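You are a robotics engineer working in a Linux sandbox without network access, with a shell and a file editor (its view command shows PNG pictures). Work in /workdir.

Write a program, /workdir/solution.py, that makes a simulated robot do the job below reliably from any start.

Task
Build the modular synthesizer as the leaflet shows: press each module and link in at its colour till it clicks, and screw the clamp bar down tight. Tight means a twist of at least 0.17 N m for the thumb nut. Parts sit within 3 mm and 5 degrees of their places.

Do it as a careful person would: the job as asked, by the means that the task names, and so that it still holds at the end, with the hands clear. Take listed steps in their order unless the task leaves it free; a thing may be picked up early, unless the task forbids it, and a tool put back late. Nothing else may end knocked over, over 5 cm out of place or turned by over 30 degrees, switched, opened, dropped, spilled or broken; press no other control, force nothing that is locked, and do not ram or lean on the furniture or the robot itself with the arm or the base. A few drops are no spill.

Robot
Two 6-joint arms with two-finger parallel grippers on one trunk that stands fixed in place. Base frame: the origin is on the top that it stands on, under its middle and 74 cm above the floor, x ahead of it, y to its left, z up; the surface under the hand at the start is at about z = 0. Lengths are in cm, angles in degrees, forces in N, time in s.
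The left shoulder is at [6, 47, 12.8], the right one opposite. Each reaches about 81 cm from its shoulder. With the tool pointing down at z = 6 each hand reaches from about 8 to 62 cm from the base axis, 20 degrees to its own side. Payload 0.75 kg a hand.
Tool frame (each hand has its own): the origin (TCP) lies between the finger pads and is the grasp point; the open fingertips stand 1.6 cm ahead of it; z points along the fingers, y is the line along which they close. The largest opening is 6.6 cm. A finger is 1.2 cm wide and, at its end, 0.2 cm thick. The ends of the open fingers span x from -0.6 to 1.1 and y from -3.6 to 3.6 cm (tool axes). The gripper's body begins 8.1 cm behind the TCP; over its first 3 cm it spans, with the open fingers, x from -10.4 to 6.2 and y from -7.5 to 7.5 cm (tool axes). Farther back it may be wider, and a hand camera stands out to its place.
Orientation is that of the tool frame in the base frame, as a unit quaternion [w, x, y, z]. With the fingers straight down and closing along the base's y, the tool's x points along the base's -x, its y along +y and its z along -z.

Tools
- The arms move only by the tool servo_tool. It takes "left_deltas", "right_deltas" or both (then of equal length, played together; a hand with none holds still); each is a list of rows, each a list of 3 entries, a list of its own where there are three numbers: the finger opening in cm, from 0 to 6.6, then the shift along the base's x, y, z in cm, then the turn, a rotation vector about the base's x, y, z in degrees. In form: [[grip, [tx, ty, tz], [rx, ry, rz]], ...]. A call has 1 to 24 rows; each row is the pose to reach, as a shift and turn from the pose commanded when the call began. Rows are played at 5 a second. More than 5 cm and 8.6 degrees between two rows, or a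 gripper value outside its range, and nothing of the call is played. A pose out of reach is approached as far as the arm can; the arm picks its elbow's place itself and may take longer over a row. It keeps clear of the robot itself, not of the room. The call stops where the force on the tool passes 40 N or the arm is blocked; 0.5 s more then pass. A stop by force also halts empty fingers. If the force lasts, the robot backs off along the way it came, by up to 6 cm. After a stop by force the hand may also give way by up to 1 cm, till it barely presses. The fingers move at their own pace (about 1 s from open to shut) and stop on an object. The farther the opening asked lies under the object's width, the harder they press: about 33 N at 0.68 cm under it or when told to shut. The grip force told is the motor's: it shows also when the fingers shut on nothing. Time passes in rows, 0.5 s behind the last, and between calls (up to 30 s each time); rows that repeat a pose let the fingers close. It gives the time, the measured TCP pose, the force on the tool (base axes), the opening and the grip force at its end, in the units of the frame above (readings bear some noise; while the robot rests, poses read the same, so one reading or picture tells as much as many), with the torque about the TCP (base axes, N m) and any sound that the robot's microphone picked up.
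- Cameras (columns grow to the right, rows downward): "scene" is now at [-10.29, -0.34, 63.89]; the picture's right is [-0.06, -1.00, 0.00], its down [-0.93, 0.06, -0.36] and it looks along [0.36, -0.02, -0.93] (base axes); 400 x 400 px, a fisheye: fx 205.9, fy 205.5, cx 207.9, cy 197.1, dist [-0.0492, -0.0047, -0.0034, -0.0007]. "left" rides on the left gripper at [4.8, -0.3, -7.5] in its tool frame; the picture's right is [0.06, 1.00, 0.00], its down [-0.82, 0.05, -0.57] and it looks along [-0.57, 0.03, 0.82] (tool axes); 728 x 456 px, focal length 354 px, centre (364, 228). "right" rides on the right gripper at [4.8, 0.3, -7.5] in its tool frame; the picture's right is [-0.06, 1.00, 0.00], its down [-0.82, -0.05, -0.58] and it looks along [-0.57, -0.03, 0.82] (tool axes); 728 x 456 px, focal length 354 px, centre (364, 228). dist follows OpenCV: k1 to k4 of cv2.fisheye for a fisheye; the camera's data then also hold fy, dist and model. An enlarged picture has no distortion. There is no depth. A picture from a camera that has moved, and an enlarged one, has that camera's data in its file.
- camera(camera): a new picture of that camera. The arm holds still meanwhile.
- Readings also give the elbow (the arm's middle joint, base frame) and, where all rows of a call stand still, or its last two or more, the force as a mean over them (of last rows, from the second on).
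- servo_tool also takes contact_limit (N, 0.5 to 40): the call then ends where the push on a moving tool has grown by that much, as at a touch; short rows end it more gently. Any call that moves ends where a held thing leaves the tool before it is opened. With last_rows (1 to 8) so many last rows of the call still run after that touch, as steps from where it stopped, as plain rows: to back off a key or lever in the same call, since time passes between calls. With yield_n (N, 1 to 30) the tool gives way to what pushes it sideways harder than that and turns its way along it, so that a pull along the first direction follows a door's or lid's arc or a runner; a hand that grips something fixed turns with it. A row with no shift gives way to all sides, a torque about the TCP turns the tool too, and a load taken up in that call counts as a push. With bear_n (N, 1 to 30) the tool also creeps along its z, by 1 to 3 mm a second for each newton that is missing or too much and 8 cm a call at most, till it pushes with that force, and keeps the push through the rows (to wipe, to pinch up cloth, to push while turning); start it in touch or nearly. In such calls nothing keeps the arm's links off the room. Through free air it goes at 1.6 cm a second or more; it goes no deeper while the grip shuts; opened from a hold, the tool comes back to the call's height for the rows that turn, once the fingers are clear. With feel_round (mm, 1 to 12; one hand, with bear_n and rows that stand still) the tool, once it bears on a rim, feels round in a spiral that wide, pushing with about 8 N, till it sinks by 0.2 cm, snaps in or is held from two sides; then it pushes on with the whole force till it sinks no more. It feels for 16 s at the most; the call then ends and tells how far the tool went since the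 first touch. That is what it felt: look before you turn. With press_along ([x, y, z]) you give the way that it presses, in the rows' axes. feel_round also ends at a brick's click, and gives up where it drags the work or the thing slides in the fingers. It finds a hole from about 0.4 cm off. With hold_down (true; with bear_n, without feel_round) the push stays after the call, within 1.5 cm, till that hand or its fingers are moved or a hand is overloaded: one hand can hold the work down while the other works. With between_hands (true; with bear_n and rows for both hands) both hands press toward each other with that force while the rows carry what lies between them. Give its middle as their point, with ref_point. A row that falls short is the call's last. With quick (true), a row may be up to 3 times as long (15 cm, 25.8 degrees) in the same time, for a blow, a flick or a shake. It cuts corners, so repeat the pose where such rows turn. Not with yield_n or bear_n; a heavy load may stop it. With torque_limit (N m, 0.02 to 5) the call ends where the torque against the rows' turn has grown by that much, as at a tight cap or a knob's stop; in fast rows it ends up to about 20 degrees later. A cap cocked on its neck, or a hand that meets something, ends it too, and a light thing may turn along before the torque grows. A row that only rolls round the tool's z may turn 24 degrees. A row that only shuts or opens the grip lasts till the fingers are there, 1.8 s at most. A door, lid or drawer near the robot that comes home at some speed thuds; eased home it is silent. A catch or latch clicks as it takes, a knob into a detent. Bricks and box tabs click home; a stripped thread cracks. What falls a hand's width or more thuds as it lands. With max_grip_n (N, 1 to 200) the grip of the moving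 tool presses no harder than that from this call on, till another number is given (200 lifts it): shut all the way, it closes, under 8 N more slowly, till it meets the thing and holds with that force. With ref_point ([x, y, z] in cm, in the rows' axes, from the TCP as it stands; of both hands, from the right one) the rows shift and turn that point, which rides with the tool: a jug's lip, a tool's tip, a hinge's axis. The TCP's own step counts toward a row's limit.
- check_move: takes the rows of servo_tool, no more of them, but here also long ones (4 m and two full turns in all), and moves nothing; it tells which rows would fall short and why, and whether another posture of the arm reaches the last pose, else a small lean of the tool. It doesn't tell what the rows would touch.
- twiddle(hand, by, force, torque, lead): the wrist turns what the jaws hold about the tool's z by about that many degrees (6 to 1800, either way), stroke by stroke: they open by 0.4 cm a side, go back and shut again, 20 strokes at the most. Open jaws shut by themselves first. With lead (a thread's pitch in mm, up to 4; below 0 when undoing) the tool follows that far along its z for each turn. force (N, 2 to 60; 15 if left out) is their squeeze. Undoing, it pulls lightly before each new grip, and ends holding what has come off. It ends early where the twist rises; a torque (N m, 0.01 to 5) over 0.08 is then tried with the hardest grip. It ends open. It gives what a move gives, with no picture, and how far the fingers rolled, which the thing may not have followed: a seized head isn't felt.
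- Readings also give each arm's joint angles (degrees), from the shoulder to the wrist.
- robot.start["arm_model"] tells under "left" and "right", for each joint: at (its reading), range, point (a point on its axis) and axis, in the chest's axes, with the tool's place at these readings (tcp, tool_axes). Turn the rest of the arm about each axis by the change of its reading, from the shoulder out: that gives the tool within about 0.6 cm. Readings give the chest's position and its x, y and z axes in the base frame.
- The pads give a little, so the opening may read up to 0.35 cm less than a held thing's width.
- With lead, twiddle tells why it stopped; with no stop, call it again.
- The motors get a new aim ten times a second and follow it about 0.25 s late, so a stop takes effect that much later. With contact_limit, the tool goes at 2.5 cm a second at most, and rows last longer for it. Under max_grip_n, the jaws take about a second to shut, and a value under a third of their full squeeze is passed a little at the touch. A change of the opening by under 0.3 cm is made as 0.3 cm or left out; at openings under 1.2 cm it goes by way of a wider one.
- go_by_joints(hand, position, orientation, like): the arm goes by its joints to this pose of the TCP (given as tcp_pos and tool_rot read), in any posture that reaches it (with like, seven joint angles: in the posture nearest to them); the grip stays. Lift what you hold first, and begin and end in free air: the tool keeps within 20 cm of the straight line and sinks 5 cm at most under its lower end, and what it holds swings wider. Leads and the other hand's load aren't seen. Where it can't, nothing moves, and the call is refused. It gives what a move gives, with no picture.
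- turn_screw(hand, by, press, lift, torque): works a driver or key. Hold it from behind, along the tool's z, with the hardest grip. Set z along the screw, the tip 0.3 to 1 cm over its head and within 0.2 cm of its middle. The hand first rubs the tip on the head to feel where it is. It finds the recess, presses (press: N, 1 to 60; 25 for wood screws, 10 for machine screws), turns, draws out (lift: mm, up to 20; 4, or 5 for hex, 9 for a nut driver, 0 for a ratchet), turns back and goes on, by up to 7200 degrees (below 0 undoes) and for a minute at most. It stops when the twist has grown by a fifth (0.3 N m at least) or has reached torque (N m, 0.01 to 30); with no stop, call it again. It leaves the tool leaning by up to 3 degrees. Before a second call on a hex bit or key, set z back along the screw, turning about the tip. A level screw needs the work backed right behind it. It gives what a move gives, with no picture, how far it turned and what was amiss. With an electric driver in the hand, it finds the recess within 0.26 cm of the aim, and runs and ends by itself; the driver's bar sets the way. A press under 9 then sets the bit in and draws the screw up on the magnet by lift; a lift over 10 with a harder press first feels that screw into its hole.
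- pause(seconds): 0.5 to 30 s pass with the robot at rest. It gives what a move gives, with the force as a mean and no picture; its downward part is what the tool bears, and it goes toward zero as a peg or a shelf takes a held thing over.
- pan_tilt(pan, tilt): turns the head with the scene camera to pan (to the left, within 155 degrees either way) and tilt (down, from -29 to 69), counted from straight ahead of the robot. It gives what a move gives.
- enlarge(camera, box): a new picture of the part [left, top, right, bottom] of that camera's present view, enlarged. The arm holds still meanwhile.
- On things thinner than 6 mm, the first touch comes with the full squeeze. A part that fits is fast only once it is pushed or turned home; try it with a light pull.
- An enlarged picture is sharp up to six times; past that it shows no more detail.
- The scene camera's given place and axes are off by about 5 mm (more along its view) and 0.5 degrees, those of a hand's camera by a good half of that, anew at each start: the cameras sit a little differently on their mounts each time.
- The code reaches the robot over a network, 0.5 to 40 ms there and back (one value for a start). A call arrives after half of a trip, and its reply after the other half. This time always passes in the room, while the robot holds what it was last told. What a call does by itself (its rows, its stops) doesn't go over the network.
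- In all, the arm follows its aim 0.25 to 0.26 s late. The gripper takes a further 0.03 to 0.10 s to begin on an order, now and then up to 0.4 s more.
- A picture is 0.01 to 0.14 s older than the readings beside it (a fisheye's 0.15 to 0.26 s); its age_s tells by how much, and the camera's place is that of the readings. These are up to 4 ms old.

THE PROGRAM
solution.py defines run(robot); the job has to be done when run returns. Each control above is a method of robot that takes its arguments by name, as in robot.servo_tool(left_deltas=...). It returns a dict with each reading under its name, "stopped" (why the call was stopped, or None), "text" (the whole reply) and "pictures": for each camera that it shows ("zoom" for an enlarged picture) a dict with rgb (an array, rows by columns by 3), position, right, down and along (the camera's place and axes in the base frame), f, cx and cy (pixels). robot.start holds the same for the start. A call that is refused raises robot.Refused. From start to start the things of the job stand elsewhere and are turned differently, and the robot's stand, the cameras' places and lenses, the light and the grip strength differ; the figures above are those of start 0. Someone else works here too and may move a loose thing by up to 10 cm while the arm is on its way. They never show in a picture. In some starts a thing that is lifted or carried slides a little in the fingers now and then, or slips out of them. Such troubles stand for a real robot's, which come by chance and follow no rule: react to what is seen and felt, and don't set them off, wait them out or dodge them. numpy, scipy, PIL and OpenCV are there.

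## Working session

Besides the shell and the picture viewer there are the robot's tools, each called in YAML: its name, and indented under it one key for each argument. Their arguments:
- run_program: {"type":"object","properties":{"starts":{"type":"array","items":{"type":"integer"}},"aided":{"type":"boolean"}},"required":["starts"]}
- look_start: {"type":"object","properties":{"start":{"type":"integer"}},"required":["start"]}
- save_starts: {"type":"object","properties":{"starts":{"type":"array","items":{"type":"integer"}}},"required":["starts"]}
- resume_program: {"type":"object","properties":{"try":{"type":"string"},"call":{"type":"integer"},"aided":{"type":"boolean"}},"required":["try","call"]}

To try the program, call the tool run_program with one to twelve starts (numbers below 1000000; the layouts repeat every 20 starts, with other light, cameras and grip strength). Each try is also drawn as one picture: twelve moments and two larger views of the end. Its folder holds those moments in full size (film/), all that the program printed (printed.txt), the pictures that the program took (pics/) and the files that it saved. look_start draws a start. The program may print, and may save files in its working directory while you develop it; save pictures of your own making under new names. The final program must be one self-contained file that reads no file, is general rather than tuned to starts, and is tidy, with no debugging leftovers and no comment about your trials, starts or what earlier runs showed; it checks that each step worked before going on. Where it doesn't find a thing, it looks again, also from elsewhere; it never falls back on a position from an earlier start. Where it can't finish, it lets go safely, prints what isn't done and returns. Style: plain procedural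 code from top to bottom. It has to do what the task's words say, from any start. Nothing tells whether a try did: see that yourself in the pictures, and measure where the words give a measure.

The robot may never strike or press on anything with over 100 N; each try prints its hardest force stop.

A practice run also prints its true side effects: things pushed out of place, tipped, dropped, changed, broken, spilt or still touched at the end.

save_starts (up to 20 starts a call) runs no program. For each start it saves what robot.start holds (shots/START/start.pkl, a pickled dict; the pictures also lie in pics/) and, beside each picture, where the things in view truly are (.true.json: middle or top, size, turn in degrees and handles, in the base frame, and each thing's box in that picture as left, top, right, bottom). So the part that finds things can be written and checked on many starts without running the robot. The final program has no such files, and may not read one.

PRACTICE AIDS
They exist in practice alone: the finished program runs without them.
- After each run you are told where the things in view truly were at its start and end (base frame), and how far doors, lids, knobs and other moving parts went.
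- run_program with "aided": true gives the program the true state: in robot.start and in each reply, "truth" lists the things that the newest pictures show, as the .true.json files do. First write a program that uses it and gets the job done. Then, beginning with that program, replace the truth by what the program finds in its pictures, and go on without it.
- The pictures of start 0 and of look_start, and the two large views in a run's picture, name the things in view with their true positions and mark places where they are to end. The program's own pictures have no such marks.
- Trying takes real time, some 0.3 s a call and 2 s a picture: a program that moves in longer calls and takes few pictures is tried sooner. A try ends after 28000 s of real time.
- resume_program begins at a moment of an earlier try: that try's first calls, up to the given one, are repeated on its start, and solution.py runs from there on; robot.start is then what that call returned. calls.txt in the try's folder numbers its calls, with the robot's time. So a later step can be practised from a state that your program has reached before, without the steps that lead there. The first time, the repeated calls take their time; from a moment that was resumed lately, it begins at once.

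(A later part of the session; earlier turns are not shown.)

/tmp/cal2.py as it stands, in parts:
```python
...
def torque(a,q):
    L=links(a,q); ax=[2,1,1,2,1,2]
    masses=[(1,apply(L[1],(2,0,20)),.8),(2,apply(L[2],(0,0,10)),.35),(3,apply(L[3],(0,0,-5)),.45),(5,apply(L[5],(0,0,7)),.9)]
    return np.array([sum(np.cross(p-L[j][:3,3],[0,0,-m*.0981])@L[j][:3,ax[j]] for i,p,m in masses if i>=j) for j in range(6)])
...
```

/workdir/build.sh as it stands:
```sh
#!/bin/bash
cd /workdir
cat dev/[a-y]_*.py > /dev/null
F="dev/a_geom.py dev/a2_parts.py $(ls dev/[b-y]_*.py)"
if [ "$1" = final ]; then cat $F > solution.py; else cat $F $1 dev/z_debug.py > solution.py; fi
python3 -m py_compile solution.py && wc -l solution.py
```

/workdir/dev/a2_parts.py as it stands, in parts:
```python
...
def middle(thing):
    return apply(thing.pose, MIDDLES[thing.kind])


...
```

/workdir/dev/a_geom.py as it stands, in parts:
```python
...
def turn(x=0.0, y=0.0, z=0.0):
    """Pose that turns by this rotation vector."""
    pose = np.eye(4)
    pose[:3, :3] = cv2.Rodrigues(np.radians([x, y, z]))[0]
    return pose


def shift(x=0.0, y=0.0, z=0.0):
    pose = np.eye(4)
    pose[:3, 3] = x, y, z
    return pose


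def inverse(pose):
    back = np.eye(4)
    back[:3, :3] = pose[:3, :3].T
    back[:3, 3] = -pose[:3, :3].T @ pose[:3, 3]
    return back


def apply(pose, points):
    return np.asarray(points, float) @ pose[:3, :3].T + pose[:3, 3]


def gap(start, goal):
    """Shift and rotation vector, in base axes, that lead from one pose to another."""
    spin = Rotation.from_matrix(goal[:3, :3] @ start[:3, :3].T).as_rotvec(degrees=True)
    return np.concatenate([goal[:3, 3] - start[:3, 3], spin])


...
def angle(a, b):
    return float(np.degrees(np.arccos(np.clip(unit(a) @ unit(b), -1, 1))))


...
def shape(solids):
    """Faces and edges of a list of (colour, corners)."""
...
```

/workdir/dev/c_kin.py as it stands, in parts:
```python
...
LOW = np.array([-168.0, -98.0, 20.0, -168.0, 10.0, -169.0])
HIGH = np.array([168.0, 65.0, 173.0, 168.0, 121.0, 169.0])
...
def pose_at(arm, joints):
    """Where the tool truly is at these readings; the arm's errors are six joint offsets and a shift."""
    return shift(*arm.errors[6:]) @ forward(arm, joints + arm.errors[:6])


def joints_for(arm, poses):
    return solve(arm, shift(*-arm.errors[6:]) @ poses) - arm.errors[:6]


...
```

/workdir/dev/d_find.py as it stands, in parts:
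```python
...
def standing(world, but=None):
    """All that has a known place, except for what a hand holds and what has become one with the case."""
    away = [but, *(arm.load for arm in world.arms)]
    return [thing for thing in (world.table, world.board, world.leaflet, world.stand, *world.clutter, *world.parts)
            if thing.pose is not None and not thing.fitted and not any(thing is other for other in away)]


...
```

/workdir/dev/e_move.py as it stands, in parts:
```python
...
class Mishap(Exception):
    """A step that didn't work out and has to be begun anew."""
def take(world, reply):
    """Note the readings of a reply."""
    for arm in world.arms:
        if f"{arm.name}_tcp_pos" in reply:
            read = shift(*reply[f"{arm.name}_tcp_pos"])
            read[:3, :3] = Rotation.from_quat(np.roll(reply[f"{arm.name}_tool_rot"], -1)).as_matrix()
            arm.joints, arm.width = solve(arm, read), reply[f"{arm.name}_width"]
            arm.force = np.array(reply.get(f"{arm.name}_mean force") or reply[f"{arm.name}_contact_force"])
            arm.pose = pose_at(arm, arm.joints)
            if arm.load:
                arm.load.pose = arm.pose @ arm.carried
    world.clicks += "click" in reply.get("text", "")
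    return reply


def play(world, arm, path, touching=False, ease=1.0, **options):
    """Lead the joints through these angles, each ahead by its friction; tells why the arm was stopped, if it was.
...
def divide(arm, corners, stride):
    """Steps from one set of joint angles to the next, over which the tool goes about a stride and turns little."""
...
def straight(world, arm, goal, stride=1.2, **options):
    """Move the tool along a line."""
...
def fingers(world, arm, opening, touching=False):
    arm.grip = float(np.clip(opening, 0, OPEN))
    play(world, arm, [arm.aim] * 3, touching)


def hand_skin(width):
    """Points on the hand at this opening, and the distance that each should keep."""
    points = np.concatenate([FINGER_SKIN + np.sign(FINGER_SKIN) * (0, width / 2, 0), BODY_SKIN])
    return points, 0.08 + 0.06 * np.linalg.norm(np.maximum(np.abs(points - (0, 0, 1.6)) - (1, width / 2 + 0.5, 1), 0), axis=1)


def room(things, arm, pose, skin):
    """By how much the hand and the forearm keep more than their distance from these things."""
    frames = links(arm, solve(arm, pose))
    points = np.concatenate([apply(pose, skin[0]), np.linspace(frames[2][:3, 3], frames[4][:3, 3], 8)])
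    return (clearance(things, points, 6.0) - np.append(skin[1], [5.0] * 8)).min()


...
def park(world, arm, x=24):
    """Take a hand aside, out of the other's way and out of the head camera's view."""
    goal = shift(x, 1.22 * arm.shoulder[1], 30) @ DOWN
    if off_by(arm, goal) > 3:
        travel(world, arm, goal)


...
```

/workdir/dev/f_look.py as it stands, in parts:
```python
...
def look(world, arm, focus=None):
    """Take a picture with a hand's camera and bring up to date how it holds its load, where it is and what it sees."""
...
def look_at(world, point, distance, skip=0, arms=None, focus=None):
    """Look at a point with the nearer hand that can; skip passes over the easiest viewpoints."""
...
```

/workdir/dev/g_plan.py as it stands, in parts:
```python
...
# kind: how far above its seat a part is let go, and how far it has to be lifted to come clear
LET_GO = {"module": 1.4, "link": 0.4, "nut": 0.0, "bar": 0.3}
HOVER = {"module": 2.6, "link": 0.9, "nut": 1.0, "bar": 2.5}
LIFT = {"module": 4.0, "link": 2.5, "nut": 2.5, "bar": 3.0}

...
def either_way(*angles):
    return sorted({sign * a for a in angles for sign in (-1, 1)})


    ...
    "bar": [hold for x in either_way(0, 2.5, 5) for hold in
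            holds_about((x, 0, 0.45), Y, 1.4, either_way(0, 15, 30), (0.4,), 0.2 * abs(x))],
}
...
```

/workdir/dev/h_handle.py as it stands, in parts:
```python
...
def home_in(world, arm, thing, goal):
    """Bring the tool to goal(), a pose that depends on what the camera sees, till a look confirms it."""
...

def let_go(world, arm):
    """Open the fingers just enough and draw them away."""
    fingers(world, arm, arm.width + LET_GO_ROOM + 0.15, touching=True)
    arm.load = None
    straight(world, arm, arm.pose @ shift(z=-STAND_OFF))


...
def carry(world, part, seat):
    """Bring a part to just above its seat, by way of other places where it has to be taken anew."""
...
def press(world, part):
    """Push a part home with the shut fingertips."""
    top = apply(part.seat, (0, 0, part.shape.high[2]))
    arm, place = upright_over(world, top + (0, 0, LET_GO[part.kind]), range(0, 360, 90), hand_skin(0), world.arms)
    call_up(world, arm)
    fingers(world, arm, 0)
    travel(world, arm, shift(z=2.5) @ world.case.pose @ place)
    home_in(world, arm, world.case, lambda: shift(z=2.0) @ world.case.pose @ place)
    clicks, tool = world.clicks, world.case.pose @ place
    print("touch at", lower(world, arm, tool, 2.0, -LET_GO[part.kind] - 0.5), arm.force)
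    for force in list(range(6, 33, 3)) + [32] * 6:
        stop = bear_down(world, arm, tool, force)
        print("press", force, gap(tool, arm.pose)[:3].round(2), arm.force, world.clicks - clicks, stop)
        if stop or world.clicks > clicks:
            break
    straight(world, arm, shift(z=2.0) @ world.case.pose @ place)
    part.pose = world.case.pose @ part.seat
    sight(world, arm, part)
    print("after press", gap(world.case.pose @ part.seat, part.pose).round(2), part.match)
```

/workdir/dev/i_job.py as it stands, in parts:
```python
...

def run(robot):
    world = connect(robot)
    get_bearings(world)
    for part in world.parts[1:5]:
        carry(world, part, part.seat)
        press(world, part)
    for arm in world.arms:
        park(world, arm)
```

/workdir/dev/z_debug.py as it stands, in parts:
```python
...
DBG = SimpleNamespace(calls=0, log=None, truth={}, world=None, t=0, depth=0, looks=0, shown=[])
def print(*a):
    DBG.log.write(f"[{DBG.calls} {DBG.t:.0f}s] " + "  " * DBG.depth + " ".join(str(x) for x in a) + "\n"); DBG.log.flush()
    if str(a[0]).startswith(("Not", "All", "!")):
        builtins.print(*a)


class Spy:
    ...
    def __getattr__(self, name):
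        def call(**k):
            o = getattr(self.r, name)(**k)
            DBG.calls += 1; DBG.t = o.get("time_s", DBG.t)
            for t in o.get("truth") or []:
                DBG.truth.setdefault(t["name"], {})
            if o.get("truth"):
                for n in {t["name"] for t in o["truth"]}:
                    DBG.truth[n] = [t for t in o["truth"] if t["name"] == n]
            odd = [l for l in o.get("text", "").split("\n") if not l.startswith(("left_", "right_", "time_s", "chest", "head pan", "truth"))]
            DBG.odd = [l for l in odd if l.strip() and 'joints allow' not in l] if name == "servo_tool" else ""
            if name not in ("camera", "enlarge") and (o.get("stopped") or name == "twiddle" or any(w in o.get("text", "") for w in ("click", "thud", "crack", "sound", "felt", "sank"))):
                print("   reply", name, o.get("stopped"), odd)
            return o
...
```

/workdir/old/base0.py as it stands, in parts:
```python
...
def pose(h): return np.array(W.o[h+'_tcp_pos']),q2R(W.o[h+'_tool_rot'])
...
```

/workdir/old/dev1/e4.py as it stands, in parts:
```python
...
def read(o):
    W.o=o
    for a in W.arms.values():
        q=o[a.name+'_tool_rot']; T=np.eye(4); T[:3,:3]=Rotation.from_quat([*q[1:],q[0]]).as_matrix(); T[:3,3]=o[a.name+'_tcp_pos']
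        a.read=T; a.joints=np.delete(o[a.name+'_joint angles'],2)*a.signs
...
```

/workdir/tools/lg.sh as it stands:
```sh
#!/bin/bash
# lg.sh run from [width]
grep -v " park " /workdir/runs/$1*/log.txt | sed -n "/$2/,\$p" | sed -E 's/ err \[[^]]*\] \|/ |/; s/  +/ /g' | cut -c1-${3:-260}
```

```bash
cd /workdir; python3 - <<'E'
p='dev/e_move.py'; s=open(p).read()
s=s.replace('''world.clicks += "click" in reply.get("text", "")''','''world.clicks += any(sound in reply.get("text", "").partition("heard:")[2] for sound in ("click", "snap"))''')
open(p,'w').write(s)
p='dev/z_debug.py'; s=open(p).read()
s=s.replace('("click", "thud", "crack", "sound", "felt", "sank")','("heard", "felt", "sank")').replace('print("   reply", name, o.get("stopped"), odd)','print("   reply", name, [l for l in odd if "joints allow" not in l])')
open(p,'w').write(s)
p='dev/g_plan.py'; s=open(p).read()
s=s.replace('"nut": 0.0, "bar": 0.3}','"nut": 1.05, "bar": 0.0}').replace('"nut": 1.0, "bar": 2.5}','"nut": 1.0, "bar": 3.0}').replace('"nut": 2.5, "bar": 3.0}','"nut": 2.5, "bar": 3.5}')
open(p,'w').write(s)
p='dev/h_handle.py'; s=open(p).read()
s=s.replace('''    let_go(world, arm)
    part.pose = base.pose @ place
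''','''    if part.kind == "nut" and watched:
        return screw(world, part, arm)
    let_go(world, arm)
    part.pose = base.pose @ place
''')
s=s.replace("list(range(6, 33, 3)) + [32] * 6","list(range(6, 33, 3)) + [32]")
s+='''

def screw(world, part, arm):
    for k in range(8):
        z = arm.pose[2, 3]
        reply = take(world, world.robot.twiddle(hand=arm.name, by=720, force=15, torque=0.25, lead=1.0))
        arm.aim, arm.way, arm.grip, arm.load = arm.joints, np.zeros(6), arm.width, None
        print("twiddled", arm.joints, arm.pose[:3, 3], arm.width, arm.force, reply[arm.name + "_ft_torque"])
        look(world, arm, part)
        print("nut at", gap(world.case.pose @ part.seat, part.pose), [t["centre"] for t in DBG.truth.get("thumb nut", [])])
    straight(world, arm, shift(z=3) @ arm.pose)


def recover(world):
    for arm in world.arms:
        if arm.load:
            let_go(world, arm)
'''
open(p,'w').write(s)
p='dev/i_job.py'; s=open(p).read()
a=s.index("    for part in world.parts[1:5]:")
s=s[:a]+'''    for part in world.parts[1:]:
        for attempt in range(3):
            try:
                carry(world, part, part.seat)
                if part.kind in ("module", "link"):
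                    press(world, part)
                break
            except Mishap:
                recover(world)
    for arm in world.arms:
        park(world, arm)
    look_at(world, middle(world.case), 25)
'''
open(p,'w').write(s)
E
./build.sh
```

```text
1559 solution.py
```

run_program:
  starts: [2]
  aided: true

```text
start 2: the program ran to its end; ended at 1577 s after 900 calls; force stops 0; side effects: none; picture: runs/014_start2/film.png
truly, at the start (base frame, cm): synthesizer case middle [33.3, 2.9, 4.5], turned -90.0 degrees; clamp bar middle [20.8, -17.6, 2.4], turned -90.0 degrees; orange oscillator module middle [32.8, -30.5, 2.8], turned -64.0 degrees; purple filter module middle [34.3, 19.9, 4.1], turned -92.0 degrees; white amplifier module middle [34.3, 28.4, 4.1], turned -88.0 degrees; pink output module middle [34.3, -14.1, 4.1], turned -93.0 degrees; thumb nut middle [13.4, 9.1, 0.8], turned -69.0 degrees; thumb nut middle [15.1, 2.1, 0.8], turned -45.0 degrees; red shorting link middle [7.6, 21.3, 0.6], turned -63.0 degrees; yellow shorting link middle [12.9, 15.5, 0.6], turned -111.0 degrees; blue shorting link middle [19.1, 26.8, 1.7], turned -161.0 degrees; yellow kids t-shirt middle [31.2, 47.7, 2.7], its own corners (two of the hem, then the upper outer ends) [[24.3, 49.2, 0.1], [37.8, 58.7, 0.7], [38.8, 45.0, 0.2], [31.0, 46.4, 0.1]], the middle of its top edge [37.4, 44.9, 0.6], 20% lying open; synthesizer kit board middle [30.8, 2.9, 1.0], turned -90.0 degrees; stickers stock case middle [73.5, -25.0, 4.0], turned 0.0 degrees; synthesizer leaflet middle [53.9, 2.9, 13.3], turned -90.0 degrees
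truly, at the end (base frame, cm): synthesizer case middle [33.8, 5.5, 4.5], turned -84.0 degrees; clamp bar middle [20.8, -17.6, 2.4], turned -90.0 degrees; orange oscillator module middle [33.1, 11.0, 4.9], turned -84.0 degrees; purple filter module middle [33.5, 7.4, 5.0], turned -84.0 degrees; white amplifier module middle [34.0, 3.7, 5.0], turned -84.0 degrees; pink output module middle [34.4, 0.0, 5.0], turned -84.0 degrees; thumb nut middle [43.6, -7.3, 1.7], turned -82.0 degrees; red shorting link middle [27.5, 9.6, 6.9], turned 5.0 degrees; yellow shorting link middle [29.4, 4.6, 7.4], turned 80.0 degrees; blue shorting link middle [20.9, 15.9, 2.3], turned 149.0 degrees; synthesizer kit board middle [30.8, 2.9, 1.0], turned -90.0 degrees; synthesizer leaflet middle [53.9, 2.9, 13.3], turned -90.0 degrees; yellow kids t-shirt middle [31.2, 47.7, 2.7], its own corners (two of the hem, then the upper outer ends) [[24.3, 49.2, 0.1], [37.8, 58.7, 0.7], [38.8, 45.0, 0.2], [31.0, 46.4, 0.1]], the middle of its top edge [37.4, 44.9, 0.6], 20% lying open
! calls 900 cpu 118
```

```bash
cd /workdir; tools/lg.sh 014 "carry  white" 330 | grep -vE "look|press [0-9]" | head -150
```

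```text
[199 238s] carry white module 
[199 238s] locate white module
[199 238s] inspect white module
[202 243s] plan l w1.2 l0 (0/0) from [34.54 28.46 4.64] t0 to [33.39 1.01 6.76]
[202 243s] pick white module 
[215 256s] put white module left case 
[232 274s] put white module high 0.75 [ 1.3 -1.5 6. ]
[232 274s] let_go left
[234 277s] press white module
[247 288s] touch at 0.60720872930243 [ 7.4 -13. 3.6]
[255 296s] reply servo_tool ['heard: snap']
[257 298s] after press [ 0.04 0.11 -0.04 -1.92 -2.68 0.14] 0.7222222222222222
[257 298s] carry pink module 
[257 298s] locate pink module
[257 298s] inspect pink module
[264 313s] plan r w1.2 l0 (1/0) from [ 34.35 -14.08 4.53] t1 to [33.35 -2.71 6.77]
[264 313s] pick pink module 
[276 327s] put pink module right case 
[290 341s] put pink module high 0.81 [1.4 3.4 5.7]
[290 341s] let_go right
[292 344s] press pink module
[307 357s] touch at -0.13720738964254942 [ 4.6 6.8 12.5]
[313 363s] reply servo_tool ['heard: snap']
[315 365s] after press [ 0.03 0. -0.06 1.84 -2.08 -0.17] 0.6494845360824743
[315 365s] carry clamp bar 
[315 365s] locate clamp bar
[315 365s] inspect clamp bar
[318 369s] plan None
[318 369s] MISHAP no hand can take it as it lies
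[318 369s] recover 
[318 369s] carry clamp bar 
[318 369s] locate clamp bar
[318 369s] inspect clamp bar
[320 371s] plan None
[320 371s] MISHAP no hand can take it as it lies
[320 371s] recover 
[320 371s] carry clamp bar 
[320 371s] locate clamp bar
[320 371s] inspect clamp bar
[322 373s] plan None
[322 373s] MISHAP no hand can take it as it lies
[322 373s] recover 
[322 373s] carry left thumb nut 
[322 373s] locate left thumb nut
[322 373s] inspect left thumb nut
[330 393s] hunt left thumb nut 29 [15.08 2.26 0.98] tilt 2 54/0.96/0.81
[330 393s] plan l w2.5 l0 (2/0) from [15.08 2.3 0.08] t2 to [39.19 11.92 7.53]
[330 393s] pick left thumb nut 
[345 411s] put left thumb nut left case 
[358 427s] put left thumb nut high -0.38 [ 3.8 -3.6 9.3]
[358 427s] screw left thumb nut left
[359 487s] reply twiddle ['fingers rolled: 128.0', 'strokes: 4']
[359 487s] twiddled [-48.48 27.87 77.33 3.03 74.69 149.5 ] [39.09 12.04 8.77] 6.58 [-2.77 3.63 0.57] [-0.07, -0.02, -0.02]
[360 487s] nut at [ 0.02 0.06 0.46 -0.31 -0.1 -108.27] [[13.4, 9.1, 0.8], [38.9, 11.9, 7.8]]
[361 581s] reply twiddle ['fingers rolled: 157.0', 'strokes: 5', 'stopped: the arm has no room for the strokes']
[361 581s] twiddled [-49.08 29.24 77.28 4.44 73.53 173.13] [39.25 11.83 7.44] 2.12 [-1.73 2.27 2.36] [-0.12, 0.02, 0.06]
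[362 581s] nut at [ 0.07 -0.02 0.42 -0.91 -1.1 -108.35] [[13.4, 9.1, 0.8], [38.9, 11.9, 7.8]]
[363 649s] reply twiddle ['fingers rolled: 116.0', 'strokes: 4']
[363 649s] twiddled [-49.19 30.21 76.24 5.4 74.87 168.38] [39.42 12. 7.15] 6.61 [ 0.4 -0.62 0.43] [0.03, 0.03, 0.0]
[364 649s] nut at [ 0.02 0.03 0.42 -0.61 0.2 -106.44] [[13.4, 9.1, 0.8], [39.0, 11.9, 7.7]]
[365 690s] reply twiddle ['fingers rolled: 0.0', 'strokes: 0', 'stopped: the grip shut on nothing']
[365 690s] twiddled [-48.51 31.24 76.12 6.24 75.33 85.88] [39.93 12.71 6.44] 1.97 [0.82 2.92 5.04] [-0.04, -0.04, -0.11]
[366 690s] nut at [ 0.06 0.06 0.42 -0.36 0.47 -107.53] [[13.4, 9.1, 0.8], [39.0, 11.9, 7.7]]
[367 714s] reply twiddle ['fingers rolled: 35.0', 'strokes: 1', 'stopped: the grip shut on nothing']
[367 714s] twiddled [-48.18 31.47 75.86 5.99 74.36 122.43] [40.34 12.43 6.3 ] 1.83 [ 0.15 -0.5 -2.75] [0.1, -0.01, 0.2]
[368 714s] nut at [ 0.04 0.06 0.41 -0.7 -0.28 -108.35] [[13.4, 9.1, 0.8], [38.7, 12.1, 7.7]]
[369 786s] reply twiddle ['fingers rolled: 54.0', 'strokes: 2', 'stopped: the grip shut on nothing']
[369 786s] twiddled [-49.6 31. 73.47 6.23 76.33 174.87] [39.86 11.18 7.85] 0.0 [ 4.12 -4.42 1.06] [0.06, 0.06, -0.01]
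[370 786s] nut at [ 0.04 0.06 0.41 -0.7 -0.28 -108.35] [[13.4, 9.1, 0.8], [38.3, 12.9, 7.7]]
[371 789s] reply twiddle ['fingers rolled: 0.0', 'strokes: 0', 'stopped: the jaws are shut, and hold nothing']
[371 789s] twiddled [-49.58 31.02 73.46 6.17 76.42 174.91] [39.93 10.89 7.8 ] 0.0 [ 3.53 -3.96 0.87] [0.04, 0.11, -0.02]
[372 789s] nut at [ 0.2 -0.06 0.41 -0.71 -0.29 -108.74] [[13.4, 9.1, 0.8], [38.3, 12.9, 7.7]]
[373 791s] reply twiddle ['fingers rolled: 0.0', 'strokes: 0', 'stopped: the jaws are shut, and hold nothing']
[373 791s] twiddled [-49.59 31.02 73.49 6.17 76.4 174.9 ] [39.94 10.83 7.77] 0.0 [ 3.18 -3.14 0.83] [0.01, 0.12, -0.01]
[374 791s] nut at [ 0.26 -0.1 0.41 -0.71 -0.29 -109.08] [[13.4, 9.1, 0.8], [38.3, 12.9, 7.7]]
[374 791s] MISHAP the left hand can't reach that far
[374 791s] MISHAP the left hand can't reach that far
[374 791s] MISHAP the left hand can't reach that far
[374 791s] recover 
[374 791s] carry left thumb nut 
[374 791s] locate left thumb nut
[374 791s] inspect left thumb nut
[377 796s] hunt left thumb nut -1 [38.02 12.52 6.18] tilt 44 52/0.23/0.32
[379 800s] hunt left thumb nut 5 [39.33 12.67 6.14] tilt 17 42/0.45/0.98
[379 800s] plan l w2.5 l0 (1/0) from [38.53 12.63 7.02] t1 to [38.58 12.61 7.55]
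[379 800s] pick left thumb nut 
[389 812s] put left thumb nut left case 
[392 817s] MISHAP the case isn't where it was
[392 817s] MISHAP the case isn't where it was
[392 817s] recover 
[392 817s] let_go left
[394 821s] carry left thumb nut 
[394 821s] locate left thumb nut
[394 821s] inspect left thumb nut
[397 823s] hunt left thumb nut 0 [39.44 8.6 6.25] tilt 90 24/0.00/0.00
[399 827s] hunt left thumb nut 0 [35.37 9.68 6.36] tilt 92 31/0.10/0.00
[399 827s] survey 
[408 836s] find orange module False False
[408 836s] find purple module False False
[408 836s] find white module False False
[408 836s] find pink module False False
[408 836s] find left thumb nut False False
[408 836s] survey 
[414 836s] find left thumb nut True (array([31.29, 5.58, 1.98]), 1, 'err [-7.11 -9.52 -5.82] tilt 1/0')
[414 836s] inspect left thumb nut
[418 851s] hunt left thumb nut 0 [30.79 5.67 2.36] tilt 88 34/0.18/0.00
[421 856s] hunt left thumb nut -1 [30.68 4.81 2.38] tilt 90 39/0.15/0.25
[421 856s] survey 
[433 873s] find left thumb nut True (array([31.28, 5.48, 2.17]), 19, 'err [-7.12 -9.62 -5.63] tilt 19/0')
[433 873s] inspect left thumb nut
[440 891s] hunt left thumb nut 0 [30.79 5.61 2.36] tilt 93 35/0.17/0.00
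[443 896s] hunt left thumb nut -1 [30.77 4.78 2.37] tilt 90 36/0.00/0.16
[443 896s] MISHAP it can't be found
[443 896s] MISHAP it can't be found
[443 896s] recover 
[443 896s] carry right thumb nut 
[443 896s] locate right thumb nut
[443 896s] inspect right thumb nut
[446 901s] hunt right thumb nut 36 [13.44 8.28 0.94] tilt 2 52/1.00/0.99
[446 901s] plan r w2.5 l0 (2/0) from [13.44 8.33 0.08] t2 to [40.67 -4.84 7.54]
[446 901s] pick right thumb nut 
[455 921s] MISHAP the right thumb nut isn't where it was
[455 921s] MISHAP the right thumb nut isn't where it was
[455 921s] recover 
[455 921s] carry right thumb nut 
[455 921s] locate right thumb nut
[455 921s] inspect right thumb nut
[463 939s] hunt right thumb nut 19 [13.36 8.29 0.95] tilt 3 54/0.89/0.60
[463 939s] plan r w2.5 l0 (3/0) from [13.35 8.33 0.05] t3 to [40.67 -4.84 7.54]
[463 939s] pick right thumb nut 
[485 970s] settle left [ 0.1 -0. 0.26 0.05 -0.14 0.1 ] [ 2.2 20.2 -1.5]
[488 972s] put right thumb nut right case 
[491 978s] MISHAP the case isn't where it was
[491 978s] MISHAP the case isn't where it was
[491 978s] recover 
[491 978s] let_go right
[493 982s] carry right thumb nut 
[493 982s] locate right thumb nut
[493 982s] inspect right thumb nut
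[497 988s] hunt right thumb nut 0 [45.22 -4.57 5.6 ] tilt 4 34/0.12/0.00
[500 994s] hunt right thumb nut 0 [40.05 -1.76 6.28] tilt 87 28/0.07/0.00
[500 994s] survey 
[508 1001s] find right thumb nut True (array([ 32.7 , -16.58, 2.33]), 91, 'err [-0.1 -0.08 -0.07] tilt 91/90')
[508 1001s] inspect right thumb nut
[511 1008s] hunt right thumb nut 11 [ 32.61 -16.76 2.24] tilt 45 56/0.68/0.67
[511 1008s] plan r w2.5 l0 (45/0) from [ 33.25 -16.79 1.61] t45 to [40.7 -4.66 7.55]
[511 1008s] pick right thumb nut 
[526 1026s] put right thumb nut right case 
[530 1034s] MISHAP the case isn't where it was
[530 1034s] MISHAP the case isn't where it was
```

```bash
cd /workdir; python3 - <<'E'
p='dev/g_plan.py'; s=open(p).read()
s=s.replace('"nut": 1.05, "bar": 0.0}','"nut": 0.7, "bar": 0.15}').replace('"nut": 1.0, "bar": 3.0}','"nut": 1.3, "bar": 2.9}').replace("either_way(0, 15, 30), (0.4,), 0.2 * abs(x))","either_way(0, 15, 30), (0.3,), 0.2 * abs(x))")
open(p,'w').write(s)
p='dev/e_move.py'; s=open(p).read()
s=s.replace('''            arm.pose = pose_at(arm, arm.joints)
            if arm.load:''','''            arm.torque, arm.pose = np.array(reply[f"{arm.name}_ft_torque"]), pose_at(arm, arm.joints)
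            if arm.load:''')
open(p,'w').write(s)
p='dev/h_handle.py'; s=open(p).read()
a=s.index("def screw("); b=s.index("def recover(")
s=s[:a]+'''def turning_range(world, arm, tool):
    """The widest span of the last joint's angle over which the hand stands clear at a nut."""
    things, skin, now = standing(world, arm.load), hand_skin(3.5), joints_for(arm, tool)[5]
    angles = np.arange(LOW[5] + 4, HIGH[5] - 4, 10)
    clear = [room(things, arm, tool @ turn(z=angle - now), skin) > 0.0 for angle in angles]
    runs = [[angle for angle, _ in run] for free, run in itertools.groupby(zip(angles, clear), lambda entry: entry[1]) if free]
    if not runs:
        raise Mishap("there is no room to turn it")
    widest = max(runs, key=len)
    return widest[0], widest[-1]


def screw(world, part, arm):
    def tool(height):
        """The hand on the stud's axis, at the wrist's present angle."""
        nut = world.case.pose @ part.seat @ shift(z=height)
        pose = nut @ arm.hold.pose
        return pose @ turn(z=arm.aim[5] - joints_for(arm, pose)[5])

    def roll(angle, **options):
        return play(world, arm, divide(arm, [arm.aim, np.append(arm.aim[:5], angle)], 3.0), **options)

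    height = (inverse(world.case.pose @ part.seat) @ part.pose)[2, 3]
    first, last = turning_range(world, arm, tool(height))
    print("range", first, last, "height", height, arm.aim)
    straight(world, arm, shift(z=0.3) @ pose_at(arm, arm.aim), touching=True)
    for stroke in range(14):
        stop = None
        while arm.aim[5] < last - 1 and not stop:
            stop = roll(min(arm.aim[5] + 60, last), touching=True, torque_limit=0.1)
            print("  roll", arm.aim[5].round(1), (arm.aim - arm.joints), "z", arm.pose[2, 3].round(2), "F", arm.force, "T", arm.torque, arm.width, stop and stop[:70])
        while stop and arm.aim[5] < last - 1:
            play(world, arm, [arm.aim + np.eye(6)[5] * 3] * 3, touching=True)
            print("  creep", arm.aim[5].round(1), (arm.aim - arm.joints), "F", arm.force, "T", arm.torque, arm.width)
            if abs(arm.torque[2]) > (0.45 if "left" in part.name else 1.5):
                break
        fingers(world, arm, 3.4)
        part.pose, arm.load = part.pose if arm.load else world.case.pose @ part.seat @ shift(z=height), None
        look(world, arm, part)
        height = (inverse(world.case.pose @ part.seat) @ part.pose)[2, 3]
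        print("nut at", gap(world.case.pose @ part.seat, part.pose)[:3], [(t["centre"], t.get("turn"), t.get("yaw")) for t in DBG.truth.get("thumb nut", [])], [t["centre"] for t in DBG.truth["synthesizer case"]])
        if stop:
            break
        roll(first)
        home_in(world, arm, world.case, lambda: tool(height))
        fingers(world, arm, 0, touching=True)
    straight(world, arm, shift(z=3) @ arm.pose)


'''+s[b:]
s=s.replace('''    let_go(world, arm)
    part.pose = base.pose @ place
''','''    let_go(world, arm)
    part.pose = base.pose @ place @ shift(z=0)
''')
open(p,'w').write(s)
p='dev/i_job.py'; s=open(p).read()
s=s.replace('''                break
            except Mishap:
                recover(world)
''','''                break
            except Mishap:
                if any(arm.load for arm in world.arms):
                    raise
                recover(world)
        merge(world, part)
''')
s=s.replace('''def run(robot):''','''def merge(world, part):
    """From now on a fitted part counts as one with the case."""
    case, part.fitted = world.case, True
    case.solids = case.solids + [(colour, apply(part.seat, corners)) for colour, corners in part.solids if colour != "tin"]
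    case.shape = shape(case.solids)


def run(robot):''')
open(p,'w').write(s)
E
./build.sh
```

```text
1607 solution.py
```

run_program:
  starts: [2]
  aided: true

```text
start 2: the program ran to its end; ended at 1384 s after 971 calls; force stops 1, the hardest at 42 N; side effects: none; picture: runs/015_start2/film.png
truly, at the start (base frame, cm): synthesizer case middle [33.3, 2.9, 4.5], turned -90.0 degrees; clamp bar middle [20.8, -17.6, 2.4], turned -90.0 degrees; orange oscillator module middle [32.8, -30.5, 2.8], turned -64.0 degrees; purple filter module middle [34.3, 19.9, 4.1], turned -92.0 degrees; white amplifier module middle [34.3, 28.4, 4.1], turned -88.0 degrees; pink output module middle [34.3, -14.1, 4.1], turned -93.0 degrees; thumb nut middle [13.4, 9.1, 0.8], turned -69.0 degrees; thumb nut middle [15.1, 2.1, 0.8], turned -45.0 degrees; red shorting link middle [7.6, 21.3, 0.6], turned -63.0 degrees; yellow shorting link middle [12.9, 15.5, 0.6], turned -111.0 degrees; blue shorting link middle [19.1, 26.8, 1.7], turned -161.0 degrees; yellow kids t-shirt middle [31.2, 47.7, 2.7], its own corners (two of the hem, then the upper outer ends) [[24.3, 49.2, 0.1], [37.8, 58.7, 0.7], [38.8, 45.0, 0.2], [31.0, 46.4, 0.1]], the middle of its top edge [37.4, 44.9, 0.6], 20% lying open; synthesizer kit board middle [30.8, 2.9, 1.0], turned -90.0 degrees; stickers stock case middle [73.5, -25.0, 4.0], turned 0.0 degrees; synthesizer leaflet middle [53.9, 2.9, 13.3], turned -90.0 degrees
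truly, at the end (base frame, cm): synthesizer case middle [33.1, 3.0, 4.5], turned -89.0 degrees; clamp bar middle [38.8, 3.1, 6.1], turned -88.0 degrees; orange oscillator module middle [33.0, 8.5, 4.9], turned -88.0 degrees; purple filter module middle [33.1, 4.9, 4.9], turned -89.0 degrees; white amplifier module middle [33.2, 1.2, 4.9], turned -88.0 degrees; pink output module middle [33.2, -2.5, 4.9], turned -89.0 degrees; thumb nut middle [34.2, -9.9, 2.2], turned -95.0 degrees; red shorting link middle [22.6, 5.2, 1.7], turned 96.0 degrees; yellow shorting link middle [28.4, 2.9, 6.9], turned 92.0 degrees; blue shorting link middle [28.5, -0.8, 6.9], turned 91.0 degrees; synthesizer kit board middle [30.8, 2.9, 1.0], turned -90.0 degrees; synthesizer leaflet middle [53.9, 2.9, 13.3], turned -90.0 degrees; yellow kids t-shirt middle [31.2, 47.7, 2.7], its own corners (two of the hem, then the upper outer ends) [[24.3, 49.2, 0.1], [37.8, 58.7, 0.7], [38.8, 45.0, 0.2], [31.0, 46.4, 0.1]], the middle of its top edge [37.4, 44.9, 0.6], 20% lying open
! calls 971 cpu 65
```

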